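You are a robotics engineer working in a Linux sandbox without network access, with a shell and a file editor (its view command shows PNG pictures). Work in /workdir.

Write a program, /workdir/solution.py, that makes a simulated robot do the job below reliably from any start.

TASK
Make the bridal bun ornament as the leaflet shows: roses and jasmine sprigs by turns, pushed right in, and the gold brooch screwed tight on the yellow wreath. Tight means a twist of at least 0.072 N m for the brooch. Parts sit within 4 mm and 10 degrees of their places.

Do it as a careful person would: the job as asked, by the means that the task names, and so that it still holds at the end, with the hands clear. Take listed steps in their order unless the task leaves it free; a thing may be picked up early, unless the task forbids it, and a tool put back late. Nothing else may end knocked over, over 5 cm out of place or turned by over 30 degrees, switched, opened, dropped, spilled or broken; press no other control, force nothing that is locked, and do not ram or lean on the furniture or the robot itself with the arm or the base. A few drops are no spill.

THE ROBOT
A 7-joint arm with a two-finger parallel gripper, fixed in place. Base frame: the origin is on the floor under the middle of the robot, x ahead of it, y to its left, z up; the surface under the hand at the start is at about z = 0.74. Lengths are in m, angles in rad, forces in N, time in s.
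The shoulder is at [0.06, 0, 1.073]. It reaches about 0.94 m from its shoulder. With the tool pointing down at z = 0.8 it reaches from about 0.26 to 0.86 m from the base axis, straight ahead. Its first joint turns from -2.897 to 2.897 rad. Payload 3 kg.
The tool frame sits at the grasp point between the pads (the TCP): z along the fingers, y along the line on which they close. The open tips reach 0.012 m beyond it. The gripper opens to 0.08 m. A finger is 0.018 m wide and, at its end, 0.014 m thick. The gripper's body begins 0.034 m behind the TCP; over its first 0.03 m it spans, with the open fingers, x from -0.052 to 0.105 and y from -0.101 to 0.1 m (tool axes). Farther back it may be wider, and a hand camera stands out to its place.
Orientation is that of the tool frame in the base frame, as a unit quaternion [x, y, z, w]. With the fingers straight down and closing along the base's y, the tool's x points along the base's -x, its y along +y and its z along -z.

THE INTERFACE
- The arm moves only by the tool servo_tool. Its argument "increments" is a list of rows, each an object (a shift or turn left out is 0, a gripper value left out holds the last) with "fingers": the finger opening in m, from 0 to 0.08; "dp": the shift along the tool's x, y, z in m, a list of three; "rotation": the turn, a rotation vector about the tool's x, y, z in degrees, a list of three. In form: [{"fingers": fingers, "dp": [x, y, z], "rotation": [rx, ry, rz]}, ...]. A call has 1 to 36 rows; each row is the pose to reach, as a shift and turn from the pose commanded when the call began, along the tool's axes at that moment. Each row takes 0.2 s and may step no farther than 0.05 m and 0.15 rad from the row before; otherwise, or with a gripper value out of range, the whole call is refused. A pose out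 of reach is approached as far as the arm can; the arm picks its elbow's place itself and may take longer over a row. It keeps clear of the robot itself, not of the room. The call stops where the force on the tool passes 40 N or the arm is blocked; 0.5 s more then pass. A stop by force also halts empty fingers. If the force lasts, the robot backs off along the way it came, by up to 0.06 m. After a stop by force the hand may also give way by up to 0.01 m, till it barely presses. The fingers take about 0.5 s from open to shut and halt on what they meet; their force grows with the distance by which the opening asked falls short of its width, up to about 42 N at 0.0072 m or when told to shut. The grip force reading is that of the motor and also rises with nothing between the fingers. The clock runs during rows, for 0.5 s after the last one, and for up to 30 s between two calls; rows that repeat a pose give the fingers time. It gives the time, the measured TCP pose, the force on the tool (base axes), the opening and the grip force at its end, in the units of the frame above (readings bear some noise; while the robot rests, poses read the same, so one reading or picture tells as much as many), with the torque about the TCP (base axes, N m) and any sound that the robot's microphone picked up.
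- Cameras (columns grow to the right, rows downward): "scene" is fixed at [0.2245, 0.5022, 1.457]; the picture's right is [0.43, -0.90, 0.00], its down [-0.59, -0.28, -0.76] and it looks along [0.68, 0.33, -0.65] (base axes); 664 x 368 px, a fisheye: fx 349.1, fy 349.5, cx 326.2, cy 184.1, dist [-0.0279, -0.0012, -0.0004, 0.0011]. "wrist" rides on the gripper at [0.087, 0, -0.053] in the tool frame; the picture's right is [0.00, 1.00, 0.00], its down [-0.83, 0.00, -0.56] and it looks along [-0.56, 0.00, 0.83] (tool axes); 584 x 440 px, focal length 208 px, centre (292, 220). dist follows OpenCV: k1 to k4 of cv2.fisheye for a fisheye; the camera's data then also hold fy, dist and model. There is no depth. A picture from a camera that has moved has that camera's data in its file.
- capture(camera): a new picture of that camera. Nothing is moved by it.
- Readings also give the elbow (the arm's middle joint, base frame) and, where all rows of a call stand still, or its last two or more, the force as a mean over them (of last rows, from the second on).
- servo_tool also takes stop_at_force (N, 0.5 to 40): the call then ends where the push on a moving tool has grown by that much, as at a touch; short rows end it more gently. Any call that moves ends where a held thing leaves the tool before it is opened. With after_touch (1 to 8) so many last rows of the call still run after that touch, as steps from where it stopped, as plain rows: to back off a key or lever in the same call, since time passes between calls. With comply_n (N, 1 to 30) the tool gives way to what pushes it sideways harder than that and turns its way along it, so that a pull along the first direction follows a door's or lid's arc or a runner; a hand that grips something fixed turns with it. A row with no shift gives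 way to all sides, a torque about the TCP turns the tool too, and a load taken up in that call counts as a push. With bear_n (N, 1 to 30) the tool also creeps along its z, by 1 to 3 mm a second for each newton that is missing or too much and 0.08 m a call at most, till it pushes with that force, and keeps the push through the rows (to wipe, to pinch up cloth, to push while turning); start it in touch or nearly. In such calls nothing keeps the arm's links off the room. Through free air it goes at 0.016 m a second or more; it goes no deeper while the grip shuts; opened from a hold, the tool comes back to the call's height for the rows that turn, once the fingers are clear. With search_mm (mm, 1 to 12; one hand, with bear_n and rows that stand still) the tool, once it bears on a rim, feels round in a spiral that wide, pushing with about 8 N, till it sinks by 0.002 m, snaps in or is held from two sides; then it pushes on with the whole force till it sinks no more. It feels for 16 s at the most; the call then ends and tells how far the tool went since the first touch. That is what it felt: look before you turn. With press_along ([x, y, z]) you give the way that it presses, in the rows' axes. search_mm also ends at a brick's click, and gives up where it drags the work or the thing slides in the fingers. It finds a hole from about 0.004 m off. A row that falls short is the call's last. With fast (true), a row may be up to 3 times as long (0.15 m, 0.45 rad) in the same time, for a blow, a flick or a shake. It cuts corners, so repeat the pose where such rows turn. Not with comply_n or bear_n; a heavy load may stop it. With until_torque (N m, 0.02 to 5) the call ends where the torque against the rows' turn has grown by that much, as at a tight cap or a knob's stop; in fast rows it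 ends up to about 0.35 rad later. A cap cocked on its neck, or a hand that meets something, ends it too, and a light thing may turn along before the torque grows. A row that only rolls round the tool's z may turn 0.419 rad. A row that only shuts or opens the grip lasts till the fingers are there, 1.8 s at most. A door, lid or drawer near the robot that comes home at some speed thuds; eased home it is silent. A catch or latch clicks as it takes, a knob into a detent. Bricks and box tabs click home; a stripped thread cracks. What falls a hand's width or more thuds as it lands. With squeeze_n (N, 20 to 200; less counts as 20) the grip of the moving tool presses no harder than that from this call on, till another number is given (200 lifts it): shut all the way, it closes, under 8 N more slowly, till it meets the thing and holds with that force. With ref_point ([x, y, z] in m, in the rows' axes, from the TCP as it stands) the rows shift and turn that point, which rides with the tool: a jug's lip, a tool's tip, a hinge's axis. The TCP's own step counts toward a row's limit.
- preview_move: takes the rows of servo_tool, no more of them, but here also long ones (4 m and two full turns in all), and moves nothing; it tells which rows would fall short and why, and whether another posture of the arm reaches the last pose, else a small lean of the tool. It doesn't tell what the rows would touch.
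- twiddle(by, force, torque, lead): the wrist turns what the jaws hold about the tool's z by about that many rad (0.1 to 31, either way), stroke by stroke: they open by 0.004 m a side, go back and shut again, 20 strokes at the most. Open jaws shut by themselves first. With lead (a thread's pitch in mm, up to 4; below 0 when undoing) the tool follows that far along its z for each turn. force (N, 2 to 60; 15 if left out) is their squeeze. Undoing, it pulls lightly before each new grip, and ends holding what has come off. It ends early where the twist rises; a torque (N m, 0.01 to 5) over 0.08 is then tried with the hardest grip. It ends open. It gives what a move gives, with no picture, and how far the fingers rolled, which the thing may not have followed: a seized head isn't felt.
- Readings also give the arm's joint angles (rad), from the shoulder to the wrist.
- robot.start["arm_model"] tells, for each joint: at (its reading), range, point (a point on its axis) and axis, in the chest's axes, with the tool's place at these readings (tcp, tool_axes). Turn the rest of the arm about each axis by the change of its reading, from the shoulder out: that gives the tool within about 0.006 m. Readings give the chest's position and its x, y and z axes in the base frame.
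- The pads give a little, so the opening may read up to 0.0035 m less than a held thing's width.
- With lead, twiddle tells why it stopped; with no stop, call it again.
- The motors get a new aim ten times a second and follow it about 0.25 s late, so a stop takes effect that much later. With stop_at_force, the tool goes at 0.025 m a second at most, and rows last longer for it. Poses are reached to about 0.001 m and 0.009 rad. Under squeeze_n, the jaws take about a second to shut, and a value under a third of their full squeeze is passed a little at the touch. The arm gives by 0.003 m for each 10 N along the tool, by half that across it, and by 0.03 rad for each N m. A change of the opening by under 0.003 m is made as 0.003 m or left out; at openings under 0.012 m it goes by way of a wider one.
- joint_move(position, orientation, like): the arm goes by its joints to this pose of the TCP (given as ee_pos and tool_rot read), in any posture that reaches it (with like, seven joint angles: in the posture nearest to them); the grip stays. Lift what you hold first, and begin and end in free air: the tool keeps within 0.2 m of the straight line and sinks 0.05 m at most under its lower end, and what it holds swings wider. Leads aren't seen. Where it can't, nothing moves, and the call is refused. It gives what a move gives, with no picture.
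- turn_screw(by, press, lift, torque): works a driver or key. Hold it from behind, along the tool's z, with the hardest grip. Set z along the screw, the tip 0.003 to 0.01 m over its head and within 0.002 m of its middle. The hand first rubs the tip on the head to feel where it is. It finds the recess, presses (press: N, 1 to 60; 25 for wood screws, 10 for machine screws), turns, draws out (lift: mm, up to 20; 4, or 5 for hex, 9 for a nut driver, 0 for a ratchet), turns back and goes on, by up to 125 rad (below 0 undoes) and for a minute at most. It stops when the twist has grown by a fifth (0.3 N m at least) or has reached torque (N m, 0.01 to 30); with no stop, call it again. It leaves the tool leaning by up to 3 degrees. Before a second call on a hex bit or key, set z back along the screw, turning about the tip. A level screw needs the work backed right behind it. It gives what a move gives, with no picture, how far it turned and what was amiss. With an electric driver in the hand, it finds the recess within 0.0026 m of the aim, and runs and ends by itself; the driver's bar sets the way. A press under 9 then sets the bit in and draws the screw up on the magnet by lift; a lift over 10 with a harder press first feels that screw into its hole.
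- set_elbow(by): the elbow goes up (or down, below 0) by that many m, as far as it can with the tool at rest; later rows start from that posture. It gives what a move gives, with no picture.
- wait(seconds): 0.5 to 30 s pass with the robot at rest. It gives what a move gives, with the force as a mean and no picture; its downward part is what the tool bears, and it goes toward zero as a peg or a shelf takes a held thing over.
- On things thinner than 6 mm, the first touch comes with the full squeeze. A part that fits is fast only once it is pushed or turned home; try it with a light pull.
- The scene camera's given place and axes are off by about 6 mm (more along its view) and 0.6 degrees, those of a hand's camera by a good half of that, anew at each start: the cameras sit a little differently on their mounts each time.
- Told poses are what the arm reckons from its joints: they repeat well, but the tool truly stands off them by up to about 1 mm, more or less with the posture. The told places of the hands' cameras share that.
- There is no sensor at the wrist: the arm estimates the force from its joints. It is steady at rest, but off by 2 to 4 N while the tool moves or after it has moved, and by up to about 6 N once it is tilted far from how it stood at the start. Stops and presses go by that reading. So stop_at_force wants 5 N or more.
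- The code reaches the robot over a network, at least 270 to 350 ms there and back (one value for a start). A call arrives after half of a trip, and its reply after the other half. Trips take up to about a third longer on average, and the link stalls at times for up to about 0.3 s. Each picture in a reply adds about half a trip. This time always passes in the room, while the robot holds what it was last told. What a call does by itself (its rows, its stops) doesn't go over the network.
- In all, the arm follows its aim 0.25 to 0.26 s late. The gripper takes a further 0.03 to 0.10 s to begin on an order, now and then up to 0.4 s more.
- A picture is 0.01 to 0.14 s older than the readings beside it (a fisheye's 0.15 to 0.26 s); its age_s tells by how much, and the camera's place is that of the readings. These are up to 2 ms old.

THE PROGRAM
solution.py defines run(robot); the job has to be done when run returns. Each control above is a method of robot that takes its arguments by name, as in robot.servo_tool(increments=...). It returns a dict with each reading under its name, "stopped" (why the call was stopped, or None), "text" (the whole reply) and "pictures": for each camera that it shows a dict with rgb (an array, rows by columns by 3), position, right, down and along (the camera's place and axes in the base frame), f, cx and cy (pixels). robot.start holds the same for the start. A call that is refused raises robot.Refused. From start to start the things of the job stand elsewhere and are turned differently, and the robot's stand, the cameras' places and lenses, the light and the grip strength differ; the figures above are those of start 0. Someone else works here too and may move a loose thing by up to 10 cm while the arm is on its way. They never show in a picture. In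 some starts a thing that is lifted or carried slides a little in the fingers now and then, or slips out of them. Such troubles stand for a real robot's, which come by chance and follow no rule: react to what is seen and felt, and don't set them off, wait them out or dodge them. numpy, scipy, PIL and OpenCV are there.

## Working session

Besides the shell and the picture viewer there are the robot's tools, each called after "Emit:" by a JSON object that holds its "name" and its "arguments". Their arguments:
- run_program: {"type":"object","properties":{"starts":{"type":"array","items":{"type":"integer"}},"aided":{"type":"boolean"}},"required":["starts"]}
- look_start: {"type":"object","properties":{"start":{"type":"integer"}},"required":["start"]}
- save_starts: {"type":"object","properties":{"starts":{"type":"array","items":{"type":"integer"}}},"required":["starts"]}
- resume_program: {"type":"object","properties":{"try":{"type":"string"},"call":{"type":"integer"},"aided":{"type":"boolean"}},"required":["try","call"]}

Start 0 reads:
clock: 0.0
ee_pos: [0.4209, 0.2405, 1.0456]
tool_rot: [0.001, 1.0, -0.001, -0.001]
force: [0.0, 0.0, 0.0]
wrist_torque: [0.0, 0.0, 0.0]
grip_width: 0.08
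grip_force: 0.1
joint angles: [0.559, -0.312, 0.028, 2.477, 0.01, 0.979, 0.581]
elbow: [0.0431, -0.0081, 1.3991]
chest position: [-0.0001, 0.0002, 1.0731]
chest axes: [[1.0, 0.0, 0.0], [0.0, 1.0, 0.0], [0.0, 0.0, 1.0]]
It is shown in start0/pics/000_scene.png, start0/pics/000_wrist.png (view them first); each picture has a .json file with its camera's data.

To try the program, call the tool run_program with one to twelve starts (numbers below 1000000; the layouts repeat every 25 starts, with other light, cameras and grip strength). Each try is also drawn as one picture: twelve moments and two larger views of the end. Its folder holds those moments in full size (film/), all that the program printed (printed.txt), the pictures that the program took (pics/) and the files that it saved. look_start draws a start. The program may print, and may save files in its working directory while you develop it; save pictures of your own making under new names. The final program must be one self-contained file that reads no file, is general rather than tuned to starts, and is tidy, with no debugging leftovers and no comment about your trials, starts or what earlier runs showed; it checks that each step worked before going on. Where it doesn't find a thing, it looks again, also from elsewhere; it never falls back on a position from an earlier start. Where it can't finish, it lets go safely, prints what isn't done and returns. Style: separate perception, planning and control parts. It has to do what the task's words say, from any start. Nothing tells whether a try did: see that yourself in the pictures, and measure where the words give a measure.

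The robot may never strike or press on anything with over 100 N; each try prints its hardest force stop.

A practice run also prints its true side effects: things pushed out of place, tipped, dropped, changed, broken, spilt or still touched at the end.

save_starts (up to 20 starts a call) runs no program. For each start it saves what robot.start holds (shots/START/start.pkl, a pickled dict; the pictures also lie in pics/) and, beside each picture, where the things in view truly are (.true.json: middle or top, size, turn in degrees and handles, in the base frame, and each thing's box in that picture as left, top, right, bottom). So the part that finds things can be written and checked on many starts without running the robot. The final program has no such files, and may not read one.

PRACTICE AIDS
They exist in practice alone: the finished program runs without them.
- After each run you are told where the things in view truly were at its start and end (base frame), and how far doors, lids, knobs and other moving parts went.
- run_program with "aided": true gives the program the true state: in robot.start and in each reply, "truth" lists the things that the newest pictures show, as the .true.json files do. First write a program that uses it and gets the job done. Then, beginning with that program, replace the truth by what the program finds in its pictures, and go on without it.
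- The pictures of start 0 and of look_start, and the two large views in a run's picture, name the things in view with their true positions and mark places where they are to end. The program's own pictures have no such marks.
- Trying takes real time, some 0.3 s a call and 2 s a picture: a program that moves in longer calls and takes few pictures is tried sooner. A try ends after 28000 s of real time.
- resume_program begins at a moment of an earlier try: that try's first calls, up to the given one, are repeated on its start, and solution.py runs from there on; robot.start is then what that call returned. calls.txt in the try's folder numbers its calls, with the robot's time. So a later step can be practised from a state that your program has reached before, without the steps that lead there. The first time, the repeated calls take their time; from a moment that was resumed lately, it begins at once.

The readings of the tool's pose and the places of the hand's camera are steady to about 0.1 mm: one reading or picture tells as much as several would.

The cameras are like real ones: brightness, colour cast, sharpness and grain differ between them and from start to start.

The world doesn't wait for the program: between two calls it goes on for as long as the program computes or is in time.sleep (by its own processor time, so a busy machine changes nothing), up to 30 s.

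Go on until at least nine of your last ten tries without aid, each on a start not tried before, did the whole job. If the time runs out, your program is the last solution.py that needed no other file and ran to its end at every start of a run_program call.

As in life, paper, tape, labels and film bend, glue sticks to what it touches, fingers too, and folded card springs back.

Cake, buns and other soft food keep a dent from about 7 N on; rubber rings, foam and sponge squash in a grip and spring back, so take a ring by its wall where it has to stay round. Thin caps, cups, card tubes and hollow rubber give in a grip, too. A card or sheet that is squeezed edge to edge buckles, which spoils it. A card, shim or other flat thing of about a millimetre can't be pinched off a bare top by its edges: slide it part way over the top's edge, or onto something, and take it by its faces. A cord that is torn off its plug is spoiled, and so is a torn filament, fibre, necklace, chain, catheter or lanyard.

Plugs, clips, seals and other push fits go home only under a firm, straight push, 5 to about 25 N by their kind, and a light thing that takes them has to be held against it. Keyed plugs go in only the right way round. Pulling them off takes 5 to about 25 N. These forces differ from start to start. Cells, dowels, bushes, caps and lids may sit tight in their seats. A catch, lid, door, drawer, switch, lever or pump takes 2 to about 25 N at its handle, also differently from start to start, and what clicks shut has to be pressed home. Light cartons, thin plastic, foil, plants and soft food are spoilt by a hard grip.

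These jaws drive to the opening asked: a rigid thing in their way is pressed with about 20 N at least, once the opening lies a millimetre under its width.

```bash
cd /workdir; ls -laR . | head -50; cat start0/pics/*.json; nproc; free -g; python3 -c "import cv2,scipy,numpy,sys;print(cv2.__version__,scipy.__version__,numpy.__version__,sys.version)"
```

```text
.:
total 16
drwxr-xr-x  4 agent agent 4096 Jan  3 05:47 .
drwxr-xr-x 22 root  root  4096 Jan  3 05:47 ..
drwxr-xr-x  2 agent agent 4096 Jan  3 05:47 pics
drwxr-xr-x  3 agent agent 4096 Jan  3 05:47 start0

./pics:
total 8
drwxr-xr-x 2 agent agent 4096 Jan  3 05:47 .
drwxr-xr-x 4 agent agent 4096 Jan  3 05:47 ..

./start0:
total 12
drwxr-xr-x 3 agent agent 4096 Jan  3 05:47 .
drwxr-xr-x 4 agent agent 4096 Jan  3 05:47 ..
drwxr-xr-x 2 agent agent 4096 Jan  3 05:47 pics

./start0/pics:
total 752
drwxr-xr-x 2 agent agent   4096 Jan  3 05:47 .
drwxr-xr-x 3 agent agent   4096 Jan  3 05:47 ..
-rw-r--r-- 1 agent agent    275 Jan  1  1970 000_scene.json
-rw-r--r-- 1 agent agent 341328 Jan  1  1970 000_scene.png
-rw-r--r-- 1 agent agent    194 Jan  1  1970 000_wrist.json
-rw-r--r-- 1 agent agent 407393 Jan  1  1970 000_wrist.png
{"position": [0.2245, 0.5022, 1.457], "right": [0.4347, -0.9006, 0.0], "down": [-0.5859, -0.2828, -0.7594], "along": [0.6839, 0.3301, -0.6506], "f": 349.1, "cx": 326.2, "cy": 184.1, "fy": 349.5, "dist": [-0.0279, -0.0012, -0.0004, 0.0011], "model": "fisheye", "age_s": 0.197}{"position": [0.335, 0.2419, 1.1009], "right": [0.0012, 1.0, 0.0008], "down": [0.8276, -0.0014, 0.5613], "along": [0.5613, 0.0001, -0.8276], "f": 207.8, "cx": 292.0, "cy": 220.0, "age_s": 0.042}2
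               total        used        free      shared  buff/cache   available
Mem:               3           0           3           0           0           3
Swap:              0           0           0
4.12.0 1.16.1 2.3.5 3.13.15 (main, Aug  5 2026, 12:25:43) [GCC 15.3.0]
```

View /workdir/start0/pics/000_scene.png

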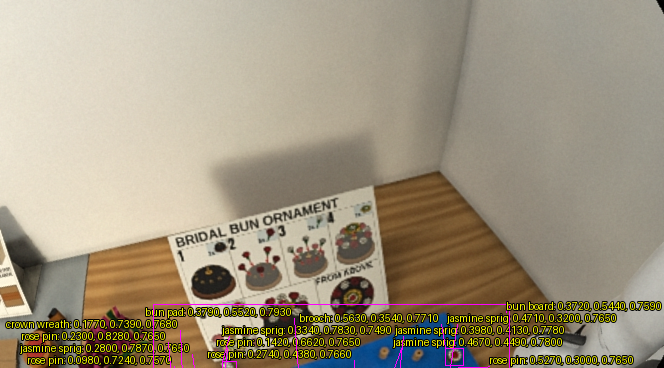

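View /workdir/start0/pics/000_wrist.png

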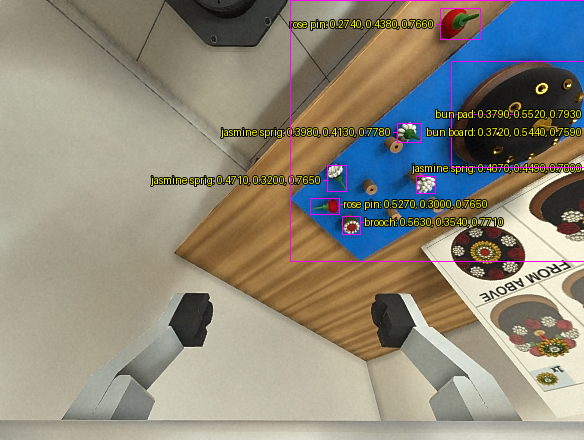

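Emit:
{"name": "save_starts", "arguments": {"starts": [0,1,2,3,4,5,6,7,8,9,10,11]}}

```text
shots/0: start.pkl, pics/000_scene.true.json, pics/000_wrist.true.json
shots/1: start.pkl, pics/000_scene.true.json, pics/000_wrist.true.json
shots/2: start.pkl, pics/000_scene.true.json, pics/000_wrist.true.json
shots/3: start.pkl, pics/000_scene.true.json, pics/000_wrist.true.json
shots/4: start.pkl, pics/000_scene.true.json, pics/000_wrist.true.json
shots/5: start.pkl, pics/000_scene.true.json, pics/000_wrist.true.json
shots/6: start.pkl, pics/000_scene.true.json, pics/000_wrist.true.json
shots/7: start.pkl, pics/000_scene.true.json, pics/000_wrist.true.json
shots/8: start.pkl, pics/000_scene.true.json, pics/000_wrist.true.json
shots/9: start.pkl, pics/000_scene.true.json, pics/000_wrist.true.json
shots/10: start.pkl, pics/000_scene.true.json, pics/000_wrist.true.json
shots/11: start.pkl, pics/000_scene.true.json, pics/000_wrist.true.json
```

Emit:
{"name": "look_start", "arguments": {"start": 1}}

```text
clock: 0.0
ee_pos: [0.5409, 0.0386, 1.0807]
tool_rot: [-0.002, 1.0, -0.001, 0.0]
force: [0.0, 0.0, 0.0]
wrist_torque: [0.0, 0.0, 0.0]
grip_width: 0.0799
grip_force: 0.0
joint angles: [0.068, -0.201, 0.012, 2.271, 0.002, 1.072, 0.077]
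elbow: [0.078, 0.0021, 1.3988]
chest position: [0.0, -0.0001, 1.0732]
chest axes: [[1.0, 0.0, 0.0], [0.0, 1.0, 0.0], [0.0, 0.0, 1.0]]
pictures: runs/002_start1/pics/000_scene.png, runs/002_start1/pics/000_wrist.png
```

```bash
cd /workdir; ls shots/0 shots/0/pics; cat shots/0/pics/*.true.json; python3 -c "
import pickle
s=pickle.load(open('shots/0/start.pkl','rb'))
for k,v in s.items():
    if k!='pictures': print(k,v)
for k,v in s['pictures'].items(): print(k,{a:(b if a!='rgb' else b.shape) for a,b in v.items()})
"
python3 -c "
import pickle,cv2,numpy as np
ims=[];ims2=[]
for i in range(12):
    s=pickle.load(open(f'shots/{i}/start.pkl','rb'))
    print(i,s['ee_pos'],s['tool_rot'],{k:(v['rgb'].shape,v['position'],v['f']) for k,v in s['pictures'].items()}, s.get('chest position'))
    ims.append(cv2.resize(s['pictures']['scene']['rgb'][...,::-1],(664,368)))
    ims2.append(cv2.resize(s['pictures']['wrist']['rgb'][...,::-1],(584,440)))
cv2.imwrite('pics/scenes.png',np.vstack([np.hstack(ims[i*3:i*3+3]) for i in range(4)]))
cv2.imwrite('pics/wrists.png',np.vstack([np.hstack(ims2[i*3:i*3+3]) for i in range(4)]))
"
```

```text
shots/0:
pics
start.pkl

shots/0/pics:
000_scene.json
000_scene.png
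000_scene.true.json
000_wrist.json
000_wrist.png
000_wrist.true.json
{"time_s": 0.0, "things": [{"name": "rose pin", "centre": [0.274, 0.438, 0.766], "size": [0.027, 0.027, 0.052], "yaw": -33.0, "tilt": 180, "foot_top_z": [0.74, 0.792], "box": [358, 460, 374, 474]}, {"name": "jasmine sprig", "centre": [0.467, 0.449, 0.78], "size": [0.027, 0.027, 0.052], "yaw": -5.0, "tilt": 0, "foot_top_z": [0.754, 0.805], "box": [393, 371, 409, 385]}, {"name": "rose pin", "centre": [0.142, 0.662, 0.765], "size": [0.027, 0.027, 0.052], "yaw": -47.0, "tilt": 90, "foot_top_z": [0.746, 0.784], "box": [216, 457, 238, 485]}, {"name": "jasmine sprig", "centre": [0.334, 0.783, 0.749], "size": [0.027, 0.027, 0.052], "yaw": 102.0, "tilt": 72, "foot_top_z": [0.725, 0.772], "box": [222, 361, 236, 385]}, {"name": "rose pin", "centre": [0.098, 0.724, 0.757], "size": [0.027, 0.027, 0.052], "yaw": -12.0, "tilt": 59, "foot_top_z": [0.73, 0.785], "box": [178, 459, 205, 479]}, {"name": "jasmine sprig", "centre": [0.28, 0.787, 0.765], "size": [0.027, 0.027, 0.052], "yaw": -144.0, "tilt": 90, "foot_top_z": [0.749, 0.781], "box": [196, 382, 223, 398]}, {"name": "rose pin", "centre": [0.527, 0.3, 0.765], "size": [0.027, 0.027, 0.052], "yaw": -171.0, "tilt": 90, "foot_top_z": [0.749, 0.781], "box": [458, 367, 485, 383]}, {"name": "jasmine sprig", "centre": [0.398, 0.413, 0.778], "size": [0.027, 0.027, 0.052], "yaw": -86.0, "tilt": 180, "foot_top_z": [0.752, 0.804], "box": [395, 410, 411, 424]}, {"name": "rose pin", "centre": [0.23, 0.828, 0.765], "size": [0.027, 0.027, 0.052], "yaw": 6.0, "tilt": 90, "foot_top_z": [0.749, 0.781], "box": [172, 391, 197, 408]}, {"name": "jasmine sprig", "centre": [0.471, 0.32, 0.765], "size": [0.027, 0.027, 0.052], "yaw": -56.0, "tilt": 90, "foot_top_z": [0.749, 0.781], "box": [447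, 385, 468, 411]}, {"name": "crown wreath", "centre": [0.177, 0.739, 0.768], "size": [0.057, 0.057, 0.012], "yaw": -45.0, "tilt": 0, "foot_top_z": [0.762, 0.773], "box": [184, 421, 221, 454]}, {"name": "brooch", "centre": [0.563, 0.354, 0.771], "size": [0.032, 0.032, 0.019], "yaw": 135.0, "tilt": 0, "foot_top_z": [0.762, 0.781], "box": [445, 348, 463, 365]}, {"name": "bun pad", "centre": [0.379, 0.552, 0.793], "size": [0.136, 0.136, 0.082], "yaw": -45.0, "tilt": 0, "foot_top_z": [0.752, 0.834], "box": [298, 370, 372, 433]}, {"name": "bun board", "centre": [0.372, 0.544, 0.759], "size": [0.64, 0.23, 0.038], "yaw": -45.0, "tilt": 0, "foot_top_z": [0.74, 0.778], "box": [153, 304, 509, 492]}]}{"time_s": 0.0, "things": [{"name": "rose pin", "centre": [0.274, 0.438, 0.766], "size": [0.027, 0.027, 0.052], "yaw": -33.0, "tilt": 180, "foot_top_z": [0.74, 0.792], "box": [440, 8, 480, 39]}, {"name": "jasmine sprig", "centre": [0.467, 0.449, 0.78], "size": [0.027, 0.027, 0.052], "yaw": -5.0, "tilt": 0, "foot_top_z": [0.754, 0.805], "box": [416, 176, 435, 193]}, {"name": "rose pin", "centre": [0.142, 0.662, 0.765], "size": [0.027, 0.027, 0.052], "yaw": -47.0, "tilt": 90, "foot_top_z": [0.746, 0.784]}, {"name": "jasmine sprig", "centre": [0.334, 0.783, 0.749], "size": [0.027, 0.027, 0.052], "yaw": 102.0, "tilt": 72, "foot_top_z": [0.725, 0.772]}, {"name": "rose pin", "centre": [0.098, 0.724, 0.757], "size": [0.027, 0.027, 0.052], "yaw": -12.0, "tilt": 59, "foot_top_z": [0.73, 0.785]}, {"name": "jasmine sprig", "centre": [0.28, 0.787, 0.765], "size": [0.027, 0.027, 0.052], "yaw": -144.0, "tilt": 90, "foot_top_z": [0.749, 0.781]}, {"name": "rose pin", "centre": [0.527, 0.3, 0.765], "size": [0.027, 0.027, 0.052], "yaw": -171.0, "tilt": 90, "foot_top_z": [0.749, 0.781], "box": [310, 198,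 339, 214]}, {"name": "jasmine sprig", "centre": [0.398, 0.413, 0.778], "size": [0.027, 0.027, 0.052], "yaw": -86.0, "tilt": 180, "foot_top_z": [0.752, 0.804], "box": [397, 123, 421, 142]}, {"name": "rose pin", "centre": [0.23, 0.828, 0.765], "size": [0.027, 0.027, 0.052], "yaw": 6.0, "tilt": 90, "foot_top_z": [0.749, 0.781]}, {"name": "jasmine sprig", "centre": [0.471, 0.32, 0.765], "size": [0.027, 0.027, 0.052], "yaw": -56.0, "tilt": 90, "foot_top_z": [0.749, 0.781], "box": [327, 165, 346, 191]}, {"name": "crown wreath", "centre": [0.177, 0.739, 0.768], "size": [0.057, 0.057, 0.012], "yaw": -45.0, "tilt": 0, "foot_top_z": [0.762, 0.773]}, {"name": "brooch", "centre": [0.563, 0.354, 0.771], "size": [0.032, 0.032, 0.019], "yaw": 135.0, "tilt": 0, "foot_top_z": [0.762, 0.781], "box": [342, 216, 360, 234]}, {"name": "bun pad", "centre": [0.379, 0.552, 0.793], "size": [0.136, 0.136, 0.082], "yaw": -45.0, "tilt": 0, "foot_top_z": [0.752, 0.834], "box": [451, 61, 584, 167]}, {"name": "bun board", "centre": [0.372, 0.544, 0.759], "size": [0.64, 0.23, 0.038], "yaw": -45.0, "tilt": 0, "foot_top_z": [0.74, 0.778], "box": [290, 0, 584, 261]}]}stopped None
text clock: 0.0
ee_pos: [0.4209, 0.2405, 1.0456]
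tool_rot: [0.001, 1.0, -0.001, -0.001]
force: [0.0, 0.0, 0.0]
wrist_torque: [0.0, 0.0, 0.0]
grip_width: 0.08
grip_force: 0.1
joint angles: [0.559, -0.312, 0.028, 2.477, 0.01, 0.979, 0.581]
elbow: [0.0431, -0.0081, 1.3991]
chest position: [-0.0001, 0.0002, 1.0731]
chest axes: [[1.0, 0.0, 0.0], [0.0, 1.0, 0.0], [0.0, 0.0, 1.0]]
clock 0.0
ee_pos [0.4209, 0.2405, 1.0456]
tool_rot [0.001, 1.0, -0.001, -0.001]
force [0.0, 0.0, 0.0]
wrist_torque [0.0, 0.0, 0.0]
grip_width 0.08
grip_force 0.1
joint angles [0.559, -0.312, 0.028, 2.477, 0.01, 0.979, 0.581]
elbow [0.0431, -0.0081, 1.3991]
chest position [-0.0001, 0.0002, 1.0731]
chest axes [[1.0, 0.0, 0.0], [0.0, 1.0, 0.0], [0.0, 0.0, 1.0]]
arm_model {'at': [0.55816, -0.31172, 0.0288, 2.4761, 0.01065, 0.97878, 0.58085], 'range': [[-2.86234, 2.86234], [-1.72788, 1.72788], [-2.86234, 2.86234], [0.10472, 3.03687], [-2.86234, 2.86234], [-0.57596, 3.12414], [-3.64774, 2.07694]], 'point': [[0.06, 0.0, 0.0], [0.06, 0.0, 0.0], [-0.0222, -0.0513, 0.3008], [0.0431, -0.0077, 0.3261], [0.3476, 0.1926, 0.1796], [0.3476, 0.1926, 0.1796], [0.421, 0.2407, 0.0725]], 'axis': [[0.0, 0.0, 1.0], [-0.5296, 0.8482, 0.0], [-0.2601, -0.1624, 0.9518], [-0.5526, 0.8334, -0.0088], [0.6935, 0.454, -0.5594], [-0.5477, 0.8367, 0.0], [-0.0014, -0.001, -1.0]], 'slides': [False, False, False, False, False, False, False], 'tcp': [0.4209, 0.2406, -0.0275], 'tool_axes': [[-1.0, 0.0013, 0.0014], [0.0013, 1.0, -0.001], [-0.0014, -0.001, -1.0]]}
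scene {'position': array([0.2245, 0.5022, 1.457 ]), 'right': array([ 0.4347, -0.9006,  0.    ]), 'down': array([-0.5859, -0.2828, -0.7594]), 'along': array([ 0.6839,  0.3301, -0.6506]), 'f': 349.1, 'cx': 326.2, 'cy': 184.1, 'fy': 349.5, 'dist': array([-0.0279, -0.0012, -0.0004,  0.0011]), 'model': 'fisheye', 'age_s': 0.197, 'rgb': (368, 664, 3)}
wrist {'position': array([0.335 , 0.2419, 1.1009]), 'right': array([1.2e-03, 1.0e+00, 8.0e-04]), 'down': array([ 0.8276, -0.0014,  0.5613]), 'along': array([ 5.613e-01,  1.000e-04, -8.276e-01]), 'f': 207.8, 'cx': 292.0, 'cy': 220.0, 'age_s': 0.042, 'rgb': (440, 584, 3)}
0 [0.4209, 0.2405, 1.0456] [0.001, 1.0, -0.001, -0.001] {'scene': ((368, 664, 3), array([0.2245, 0.5022, 1.457 ]), 349.1), 'wrist': ((440, 584, 3), array([0.335 , 0.2419, 1.1009]), 207.8)} [-0.0001, 0.0002, 1.0731]
1 [0.5409, 0.0386, 1.0807] [-0.002, 1.0, -0.001, 0.0] {'scene': ((368, 664, 3), array([0.3974, 0.6473, 1.4812]), 349.1), 'wrist': ((440, 584, 3), array([0.4547, 0.0395, 1.1361]), 207.8)} [0.0, -0.0001, 1.0732]
2 [0.0731, 0.3801, 1.0193] [0.0, 1.0, 0.001, 0.0] {'scene': ((368, 664, 3), array([0.2198, 0.647 , 1.3206]), 349.1), 'wrist': ((440, 584, 3), array([-0.0129,  0.3811,  1.0744]), 207.8)} [-0.0001, -0.0001, 1.0729]
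3 [0.4331, 0.2546, 1.0745] [0.0, 1.0, 0.0, 0.0] {'scene': ((368, 664, 3), array([0.4019, 0.6501, 1.4559]), 349.1), 'wrist': ((440, 584, 3), array([0.3469, 0.2557, 1.1297]), 207.8)} [-0.0, 0.0001, 1.073]
4 [0.264, 0.4255, 1.0803] [-0.001, 1.0, 0.001, 0.0] {'scene': ((368, 664, 3), array([0.0533, 0.6527, 1.2973]), 349.1), 'wrist': ((440, 584, 3), array([0.178 , 0.4265, 1.1355]), 207.8)} [0.0003, -0.0001, 1.0729]
5 [0.3771, 0.0868, 1.0742] [0.0, 1.0, 0.0, 0.0] {'scene': ((368, 664, 3), array([0.3971, 0.6469, 1.4816]), 349.1), 'wrist': ((440, 584, 3), array([0.2914, 0.0877, 1.1282]), 207.8)} [0.0001, -0.0001, 1.0728]
6 [0.3486, 0.4308, 1.0297] [0.0, 1.0, 0.0, 0.0] {'scene': ((368, 664, 3), array([0.0557, 0.6512, 1.3005]), 349.1), 'wrist': ((440, 584, 3), array([0.2624, 0.4318, 1.085 ]), 207.8)} [-0.0001, 0.0001, 1.0728]
7 [0.0665, 0.513, 1.0817] [0.0, 1.0, 0.0, 0.0] {'scene': ((368, 664, 3), array([0.4003, 0.6504, 1.3199]), 349.1), 'wrist': ((440, 584, 3), array([-0.0195,  0.5142,  1.137 ]), 207.8)} [0.0, 0.0001, 1.0728]
8 [0.2383, 0.4859, 1.0827] [0.0, 1.0, 0.0, 0.0] {'scene': ((368, 664, 3), array([0.2247, 0.6482, 1.2984]), 349.1), 'wrist': ((440, 584, 3), array([0.1521, 0.4869, 1.1374]), 207.8)} [-0.0, -0.0001, 1.0731]
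9 [0.097, 0.3946, 1.0632] [0.0, 1.0, 0.0, 0.0] {'scene': ((368, 664, 3), array([0.0544, 0.6504, 1.3218]), 349.1), 'wrist': ((440, 584, 3), array([0.0109, 0.3958, 1.1181]), 207.8)} [-0.0001, 0.0, 1.0729]
10 [0.4363, 0.1657, 1.0123] [-0.001, 1.0, 0.0, 0.0] {'scene': ((368, 664, 3), array([0.2197, 0.5009, 1.4556]), 349.1), 'wrist': ((440, 584, 3), array([0.3504, 0.1665, 1.0678]), 207.8)} [-0.0, -0.0001, 1.073]
11 [0.366, 0.3778, 1.0198] [-0.001, 1.0, 0.0, 0.0] {'scene': ((368, 664, 3), array([0.2235, 0.6491, 1.2968]), 349.1), 'wrist': ((440, 584, 3), array([0.28  , 0.3788, 1.0748]), 207.8)} [0.0001, -0.0, 1.0731]
```

View /workdir/pics/scenes.png

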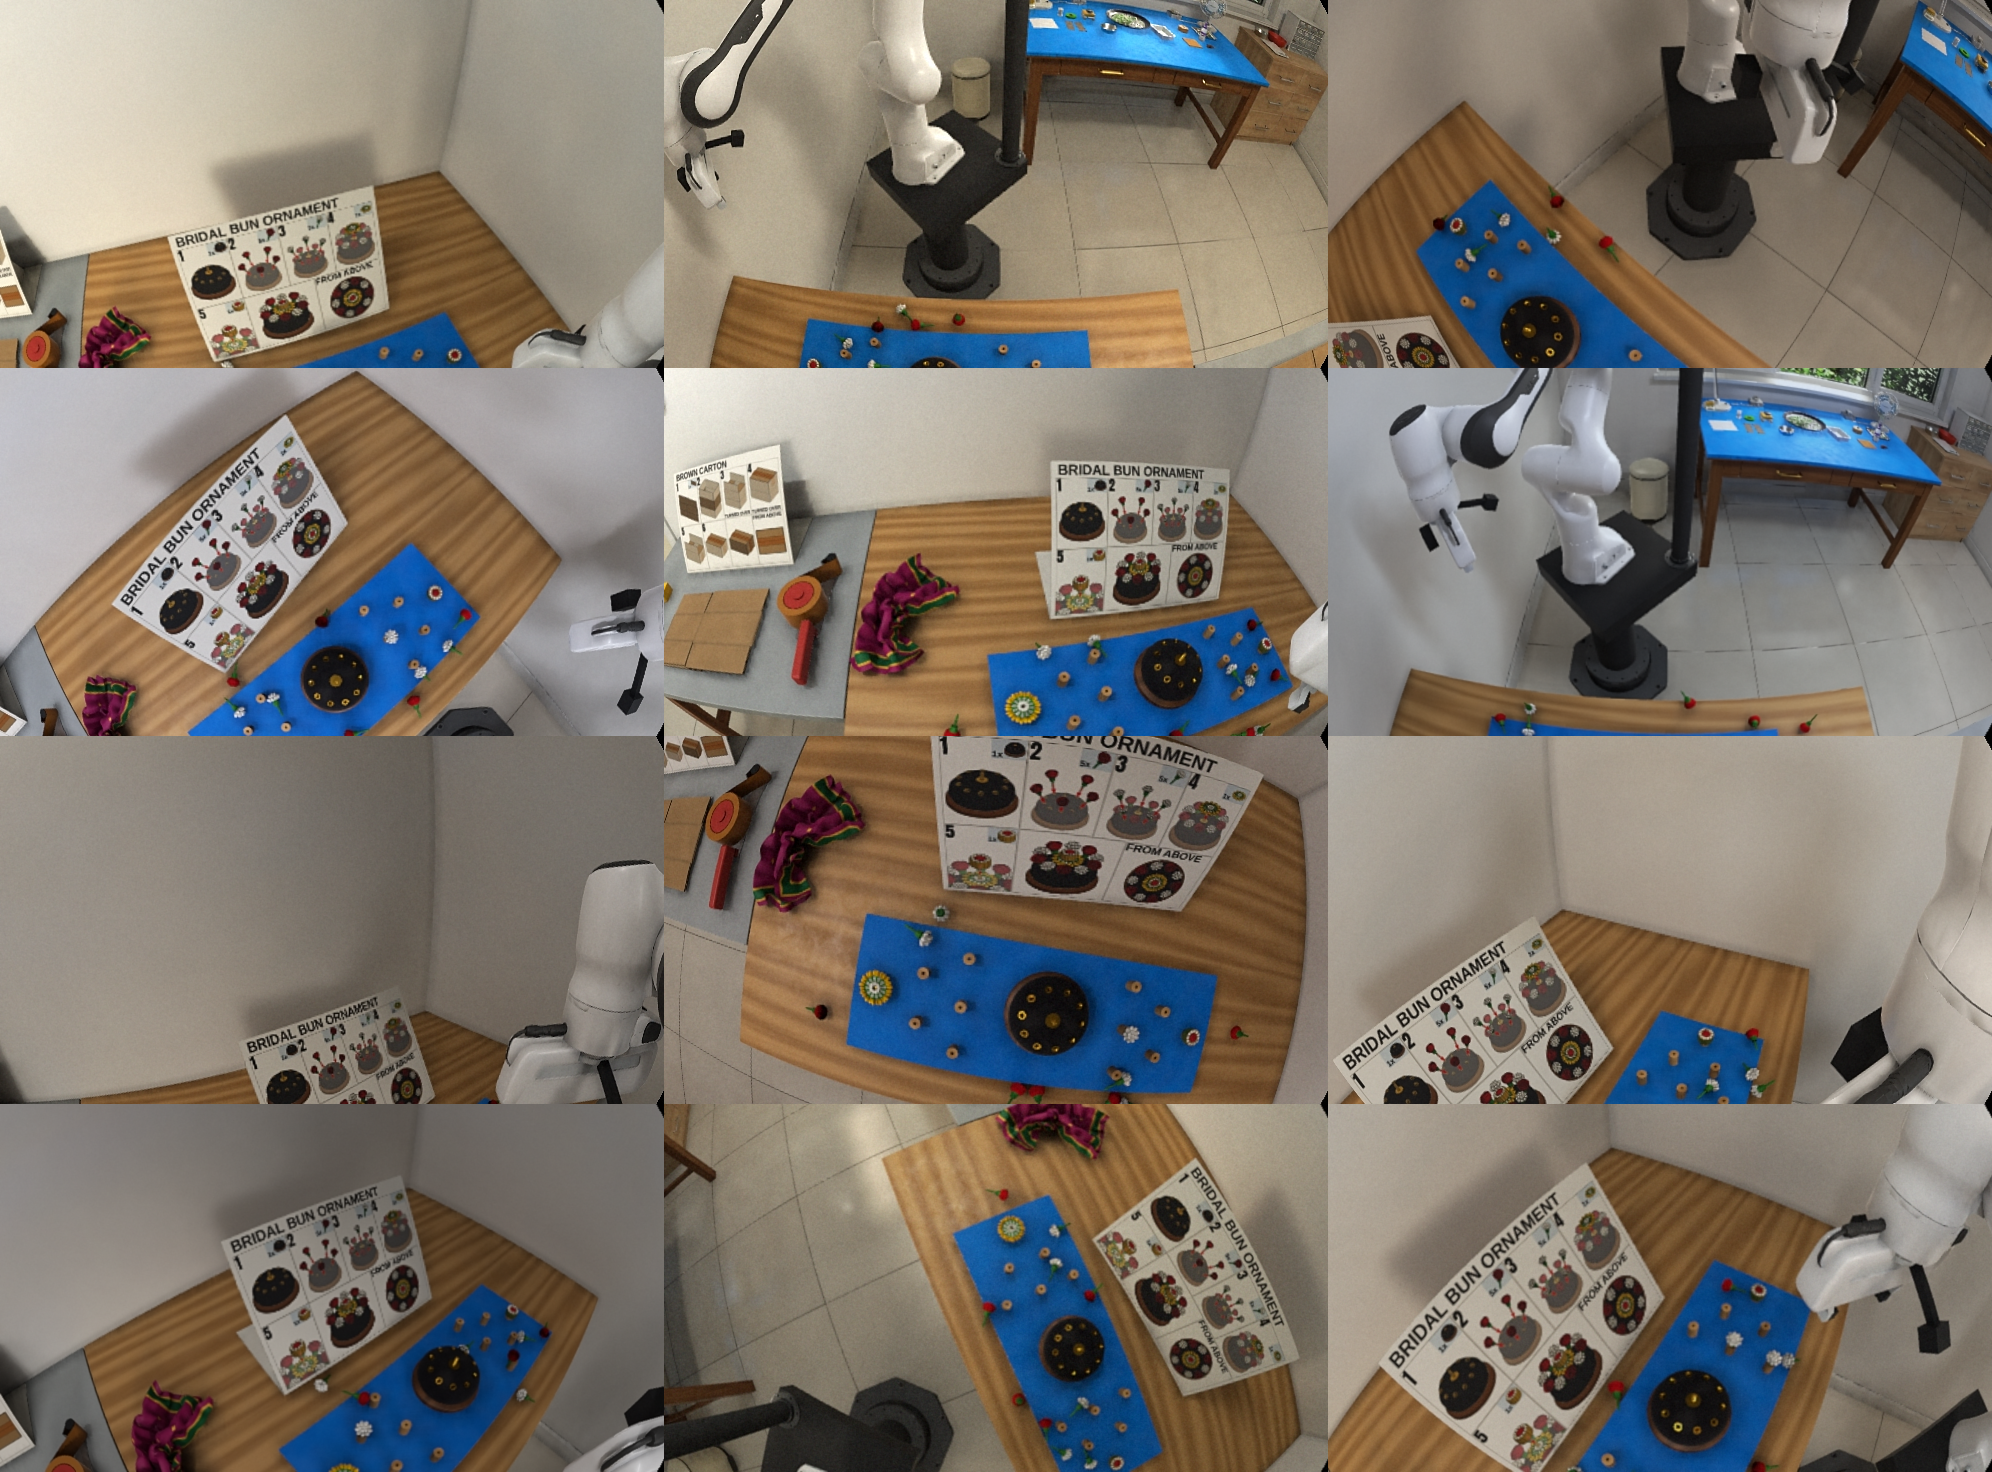

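View /workdir/pics/wrists.png

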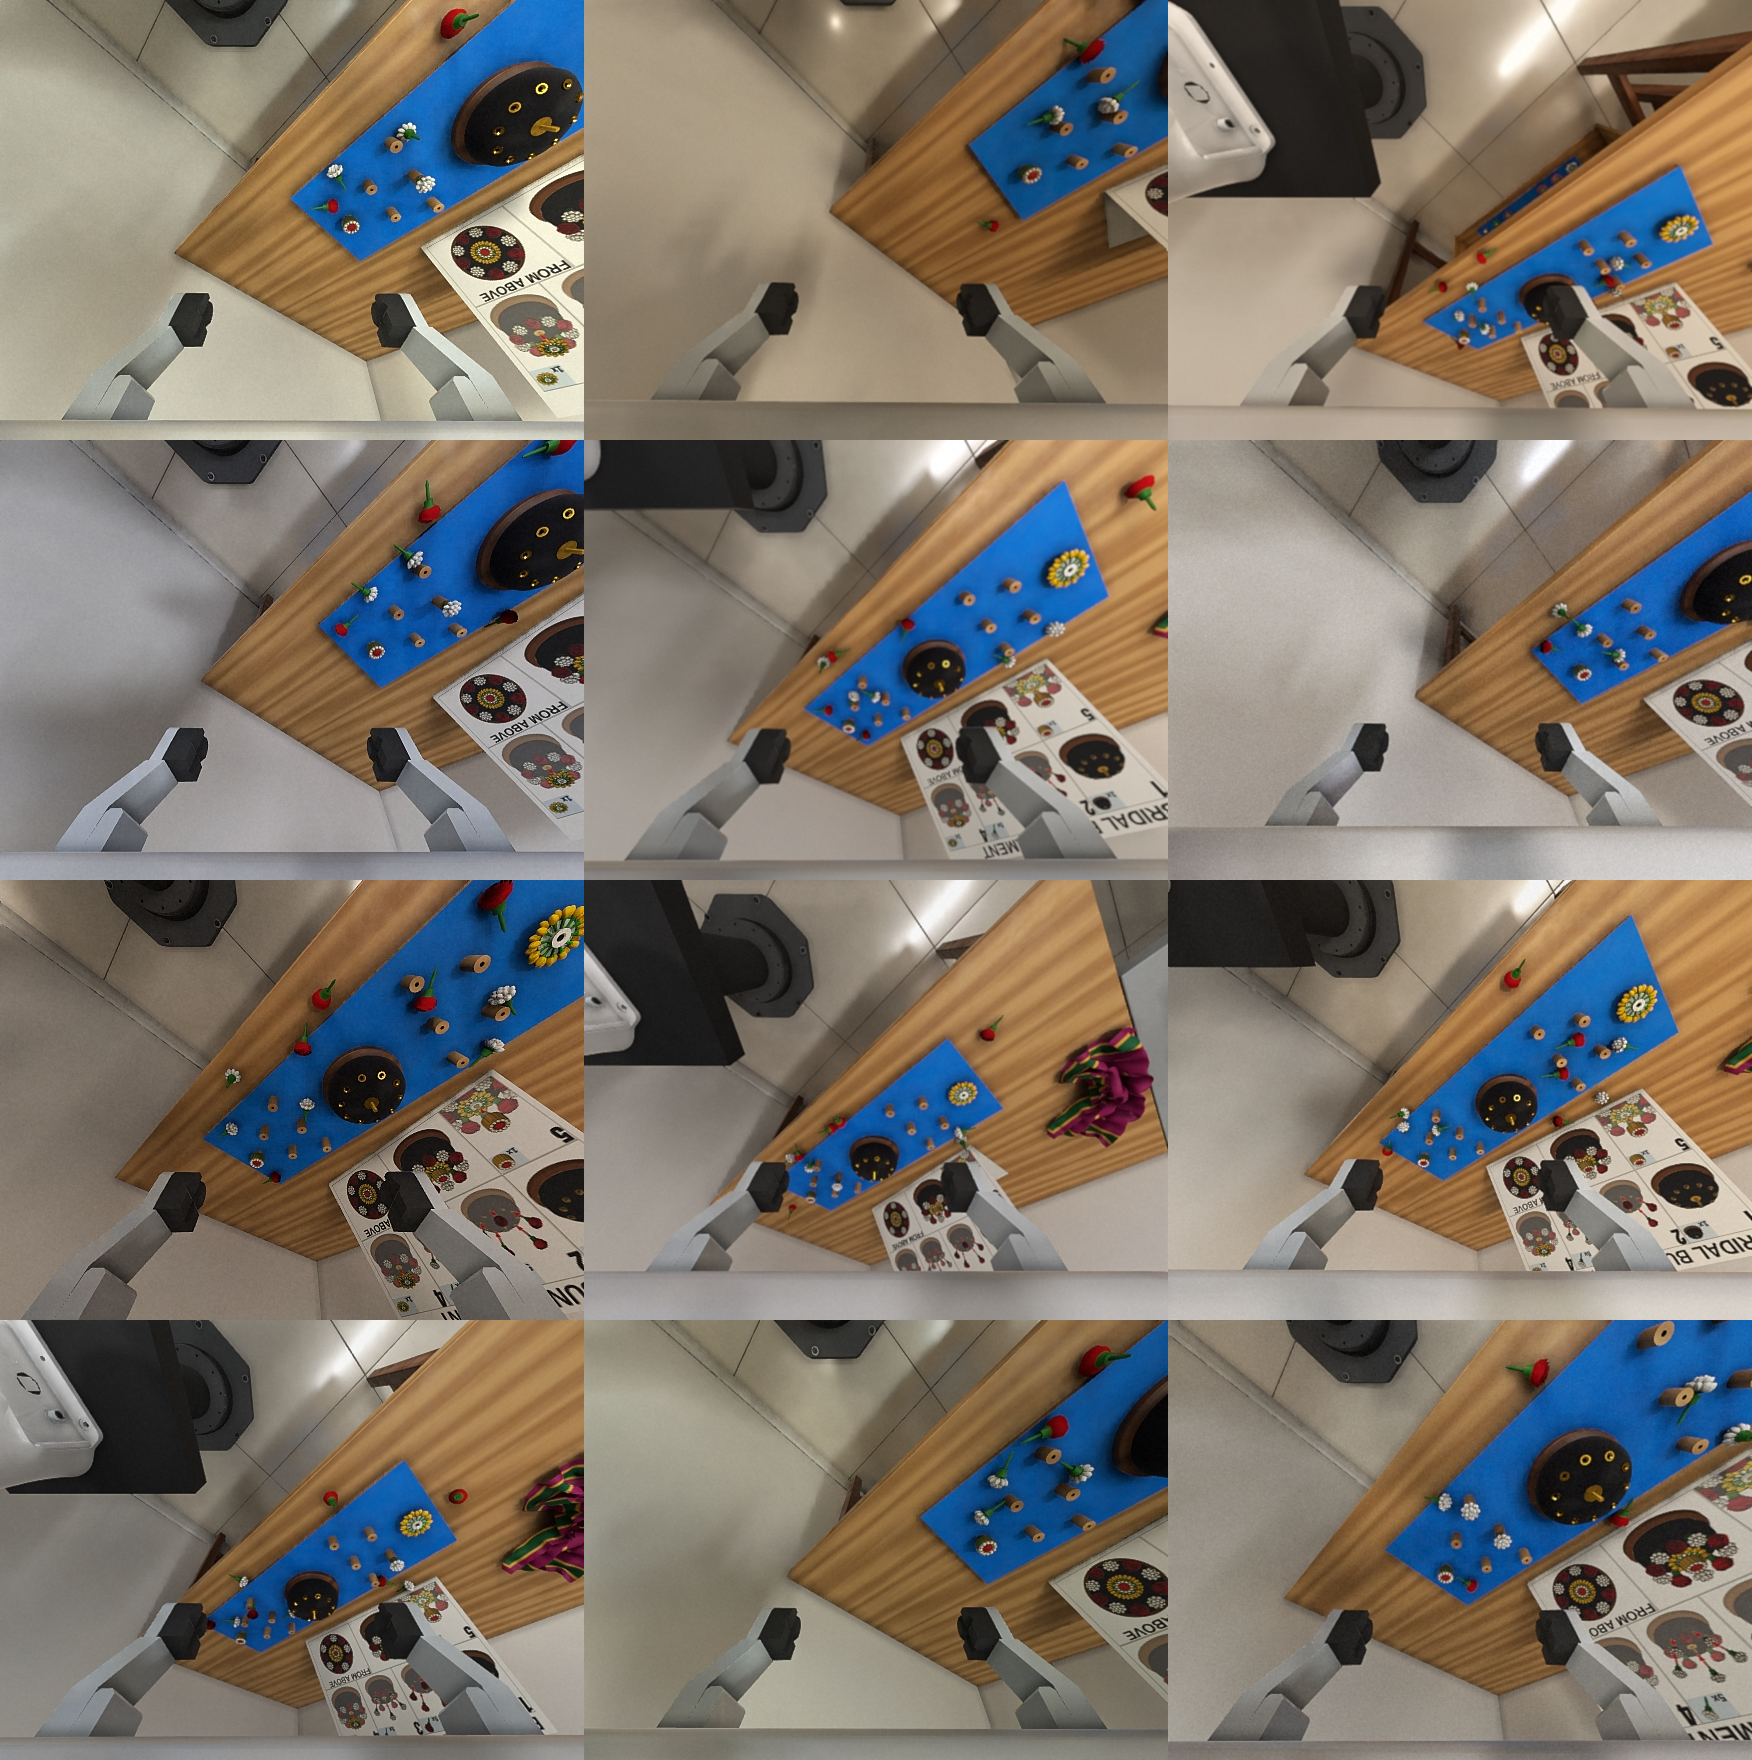

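Emit:
{"name": "save_starts", "arguments": {"starts": [12,13,14,15,16,17,18,19,20,21,22,23,24,25,26,50]}}

```text
shots/12: start.pkl, pics/000_scene.true.json, pics/000_wrist.true.json
shots/13: start.pkl, pics/000_scene.true.json, pics/000_wrist.true.json
shots/14: start.pkl, pics/000_scene.true.json, pics/000_wrist.true.json
shots/15: start.pkl, pics/000_scene.true.json, pics/000_wrist.true.json
shots/16: start.pkl, pics/000_scene.true.json, pics/000_wrist.true.json
shots/17: start.pkl, pics/000_scene.true.json, pics/000_wrist.true.json
shots/18: start.pkl, pics/000_scene.true.json, pics/000_wrist.true.json
shots/19: start.pkl, pics/000_scene.true.json, pics/000_wrist.true.json
shots/20: start.pkl, pics/000_scene.true.json, pics/000_wrist.true.json
shots/21: start.pkl, pics/000_scene.true.json, pics/000_wrist.true.json
shots/22: start.pkl, pics/000_scene.true.json, pics/000_wrist.true.json
shots/23: start.pkl, pics/000_scene.true.json, pics/000_wrist.true.json
shots/24: start.pkl, pics/000_scene.true.json, pics/000_wrist.true.json
shots/25: start.pkl, pics/000_scene.true.json, pics/000_wrist.true.json
shots/26: start.pkl, pics/000_scene.true.json, pics/000_wrist.true.json
shots/50: start.pkl, pics/000_scene.true.json, pics/000_wrist.true.json
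```

```bash
cd /workdir; cat > an.py <<'E'
import json,numpy as np,pickle,cv2
for i in list(range(27))+[50]:
    T={}
    for c in('scene','wrist'):
        for t in json.load(open(f'shots/{i}/pics/000_{c}.true.json'))['things']:
            T[(t['name'],tuple(t.get('centre',t.get('top',[0]))))]=t
    T=list(T.values())
    b=[t for t in T if t['name']=='bun board'][0]
    y=np.radians(b['yaw']);R=np.array([[np.cos(y),np.sin(y)],[-np.sin(y),np.cos(y)]])
    s=f"{i} board {b['centre']} {b['yaw']} {b['size']} | "
    for t in T:
        if t is b: continue
        p=R@(np.array(t['centre'][:2])-b['centre'][:2])
        s+=f"{t['name'][:2]}({p[0]*1000:.0f},{p[1]*1000:.0f},{t['centre'][2]*1000:.0f},t{t['tilt']}"+(f",y{t['yaw']-b['yaw']:.0f}" if t['name'][:2] not in('ro','ja') else '')+") "
    print(s)
s=pickle.load(open('shots/7/start.pkl','rb'))
cv2.imwrite('pics/leaf.png',cv2.resize(s['pictures']['scene']['rgb'][:190,250:610,::-1],None,fx=4,fy=4,interpolation=cv2.INTER_CUBIC))
E
python3 an.py
```

```text
0 board [0.372, 0.544, 0.759] -45.0 [0.64, 0.23, 0.038] | ro(6,-144,766,t180) ja(134,-0,780,t0) ro(-246,-79,765,t90) ja(-196,142,749,t72) ro(-321,-66,757,t59) ja(-237,107,765,t90) ro(282,-63,765,t90) ja(111,-74,778,t180) ro(-301,100,765,t90) ja(228,-88,765,t90) cr(-276,-0,768,t0,y0) br(269,1,771,t0,y180) bu(-1,11,793,t0,y0) Traceback (most recent call last):
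  File "/workdir/an.py", line 8, in <module>
    b=[t for t in T if t['name']=='bun board'][0]
      ~~~~~~~~~~~~~~~~~~~~~~~~~~~~~~~~~~~~~~~~^^^
IndexError: list index out of range
```

View /workdir/pics/leaf.png

```text
The path /workdir/pics/leaf.png does not exist. Please provide a valid path.
```

```bash
cd /workdir; cat shots/1/pics/*.true.json; echo; python3 - <<'E'
import json
for i in list(range(27))+[50]:
    n=set()
    for c in('scene','wrist'):
        for t in json.load(open(f'shots/{i}/pics/000_{c}.true.json'))['things']: n.add(t['name'])
    print(i,sorted(n))
E
```

```text
{"time_s": 0.0, "things": [{"name": "rose pin", "centre": [0.725, 0.285, 0.753], "size": [0.027, 0.027, 0.052], "yaw": 166.0, "tilt": 90, "foot_top_z": [0.734, 0.772], "box": [101, 372, 120, 397]}, {"name": "jasmine sprig", "centre": [0.475, 0.407, 0.765], "size": [0.027, 0.027, 0.052], "yaw": 52.0, "tilt": 90, "foot_top_z": [0.749, 0.781], "box": [203, 359, 228, 375]}, {"name": "rose pin", "centre": [0.327, 0.72, 0.778], "size": [0.027, 0.027, 0.052], "yaw": -44.0, "tilt": 180, "foot_top_z": [0.752, 0.804], "box": [369, 419, 385, 433]}, {"name": "jasmine sprig", "centre": [0.511, 0.662, 0.766], "size": [0.027, 0.027, 0.052], "yaw": 54.0, "tilt": 180, "foot_top_z": [0.74, 0.792], "box": [280, 460, 295, 473]}, {"name": "rose pin", "centre": [0.275, 0.433, 0.766], "size": [0.027, 0.027, 0.052], "yaw": 154.0, "tilt": 180, "foot_top_z": [0.74, 0.792], "box": [288, 313, 301, 326]}, {"name": "jasmine sprig", "centre": [0.297, 0.725, 0.765], "size": [0.027, 0.027, 0.052], "yaw": -54.0, "tilt": 90, "foot_top_z": [0.749, 0.781], "box": [380, 404, 398, 430]}, {"name": "rose pin", "centre": [0.416, 0.322, 0.756], "size": [0.027, 0.027, 0.052], "yaw": -95.0, "tilt": 54, "foot_top_z": [0.727, 0.784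], "box": [206, 315, 221, 334]}, {"name": "jasmine sprig", "centre": [0.355, 0.344, 0.749], "size": [0.027, 0.027, 0.052], "yaw": -171.0, "tilt": 72, "foot_top_z": [0.725, 0.772], "box": [232, 305, 248, 321]}, {"name": "rose pin", "centre": [0.342, 0.39, 0.749], "size": [0.027, 0.027, 0.052], "yaw": 79.0, "tilt": 71, "foot_top_z": [0.723, 0.775], "box": [247, 319, 271, 333]}, {"name": "jasmine sprig", "centre": [0.507, 0.306, 0.765], "size": [0.027, 0.027, 0.052], "yaw": -161.0, "tilt": 90, "foot_top_z": [0.749, 0.781], "box": [170, 334, 190, 350]}, {"name": "crown wreath", "centre": [0.213, 0.704, 0.768], "size": [0.057, 0.057, 0.012], "yaw": -45.0, "tilt": 0, "foot_top_z": [0.762, 0.773], "box": [394, 366, 425, 395]}, {"name": "brooch", "centre": [0.598, 0.318, 0.771], "size": [0.032, 0.032, 0.019], "yaw": 135.0, "tilt": 0, "foot_top_z": [0.762, 0.781], "box": [141, 357, 160, 375]}]}{"time_s": 0.0, "things": [{"name": "rose pin", "centre": [0.725, 0.285, 0.753], "size": [0.027, 0.027, 0.052], "yaw": 166.0, "tilt": 90, "foot_top_z": [0.734, 0.772], "box": [392, 220, 415, 232]}, {"name": "jasmine sprig", "centre": [0.475, 0.407, 0.765], "size": [0.027, 0.027, 0.052], "yaw": 52.0, "tilt": 90, "foot_top_z": [0.749, 0.781], "box": [514, 80, 556, 113]}, {"name": "rose pin", "centre": [0.327, 0.72, 0.778], "size": [0.027, 0.027, 0.052], "yaw": -44.0, "tilt": 180, "foot_top_z": [0.752, 0.804]}, {"name": "jasmine sprig", "centre": [0.511, 0.662, 0.766], "size": [0.027, 0.027, 0.052], "yaw": 54.0, "tilt": 180, "foot_top_z": [0.74, 0.792]}, {"name": "rose pin", "centre": [0.275, 0.433, 0.766], "size": [0.027, 0.027, 0.052], "yaw": 154.0, "tilt": 180, "foot_top_z": [0.74, 0.792]}, {"name": "jasmine sprig", "centre": [0.297, 0.725, 0.765], "size": [0.027, 0.027, 0.052], "yaw": -54.0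, "tilt": 90, "foot_top_z": [0.749, 0.781]}, {"name": "rose pin", "centre": [0.416, 0.322, 0.756], "size": [0.027, 0.027, 0.052], "yaw": -95.0, "tilt": 54, "foot_top_z": [0.727, 0.784], "box": [479, 38, 522, 65]}, {"name": "jasmine sprig", "centre": [0.355, 0.344, 0.749], "size": [0.027, 0.027, 0.052], "yaw": -171.0, "tilt": 72, "foot_top_z": [0.725, 0.772]}, {"name": "rose pin", "centre": [0.342, 0.39, 0.749], "size": [0.027, 0.027, 0.052], "yaw": 79.0, "tilt": 71, "foot_top_z": [0.723, 0.775]}, {"name": "jasmine sprig", "centre": [0.507, 0.306, 0.765], "size": [0.027, 0.027, 0.052], "yaw": -161.0, "tilt": 90, "foot_top_z": [0.749, 0.781], "box": [442, 106, 480, 125]}, {"name": "crown wreath", "centre": [0.213, 0.704, 0.768], "size": [0.057, 0.057, 0.012], "yaw": -45.0, "tilt": 0, "foot_top_z": [0.762, 0.773]}, {"name": "brooch", "centre": [0.598, 0.318, 0.771], "size": [0.032, 0.032, 0.019], "yaw": 135.0, "tilt": 0, "foot_top_z": [0.762, 0.781], "box": [434, 164, 458, 184]}]}
0 ['brooch', 'bun board', 'bun pad', 'crown wreath', 'jasmine sprig', 'rose pin']
1 ['brooch', 'crown wreath', 'jasmine sprig', 'rose pin']
2 ['brooch', 'crown wreath', 'jasmine sprig', 'rose pin']
3 ['brooch', 'crown wreath', 'jasmine sprig', 'rose pin']
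4 ['brooch', 'bun board', 'bun pad', 'crown wreath', 'jasmine sprig', 'rose pin']
5 ['brooch', 'crown wreath', 'jasmine sprig', 'rose pin']
6 ['brooch', 'bun board', 'bun pad', 'crown wreath', 'jasmine sprig', 'rose pin']
7 ['brooch', 'crown wreath', 'jasmine sprig', 'rose pin']
8 ['brooch', 'bun board', 'bun pad', 'crown wreath', 'jasmine sprig', 'rose pin']
9 ['brooch', 'bun board', 'bun pad', 'crown wreath', 'jasmine sprig', 'rose pin']
10 ['brooch', 'crown wreath', 'jasmine sprig', 'rose pin']
11 ['brooch', 'bun board', 'bun ornament leaflet', 'bun pad', 'crown wreath', 'jasmine sprig', 'rose pin']
12 ['brooch', 'bun board', 'bun pad', 'crown wreath', 'jasmine sprig', 'rose pin']
13 ['brooch', 'bun board', 'bun pad', 'crown wreath', 'jasmine sprig', 'rose pin']
14 ['brooch', 'bun board', 'bun pad', 'crown wreath', 'jasmine sprig', 'rose pin']
15 ['brooch', 'bun pad', 'crown wreath', 'jasmine sprig', 'rose pin']
16 ['brooch', 'crown wreath', 'jasmine sprig', 'rose pin']
17 ['brooch', 'bun board', 'bun pad', 'crown wreath', 'jasmine sprig', 'rose pin']
18 ['brooch', 'bun board', 'bun pad', 'crown wreath', 'jasmine sprig', 'rose pin']
19 ['brooch', 'crown wreath', 'jasmine sprig', 'rose pin']
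20 ['brooch', 'bun board', 'bun pad', 'crown wreath', 'jasmine sprig', 'rose pin']
21 ['brooch', 'crown wreath', 'jasmine sprig', 'rose pin']
22 ['brooch', 'crown wreath', 'jasmine sprig', 'rose pin']
23 ['brooch', 'bun pad', 'crown wreath', 'jasmine sprig', 'rose pin']
24 ['brooch', 'crown wreath', 'jasmine sprig', 'rose pin']
25 ['brooch', 'bun board', 'bun pad', 'crown wreath', 'jasmine sprig', 'rose pin']
26 ['brooch', 'bun board', 'bun pad', 'crown wreath', 'jasmine sprig', 'rose pin']
50 ['brooch', 'bun pad', 'crown wreath', 'jasmine sprig', 'rose pin']
```

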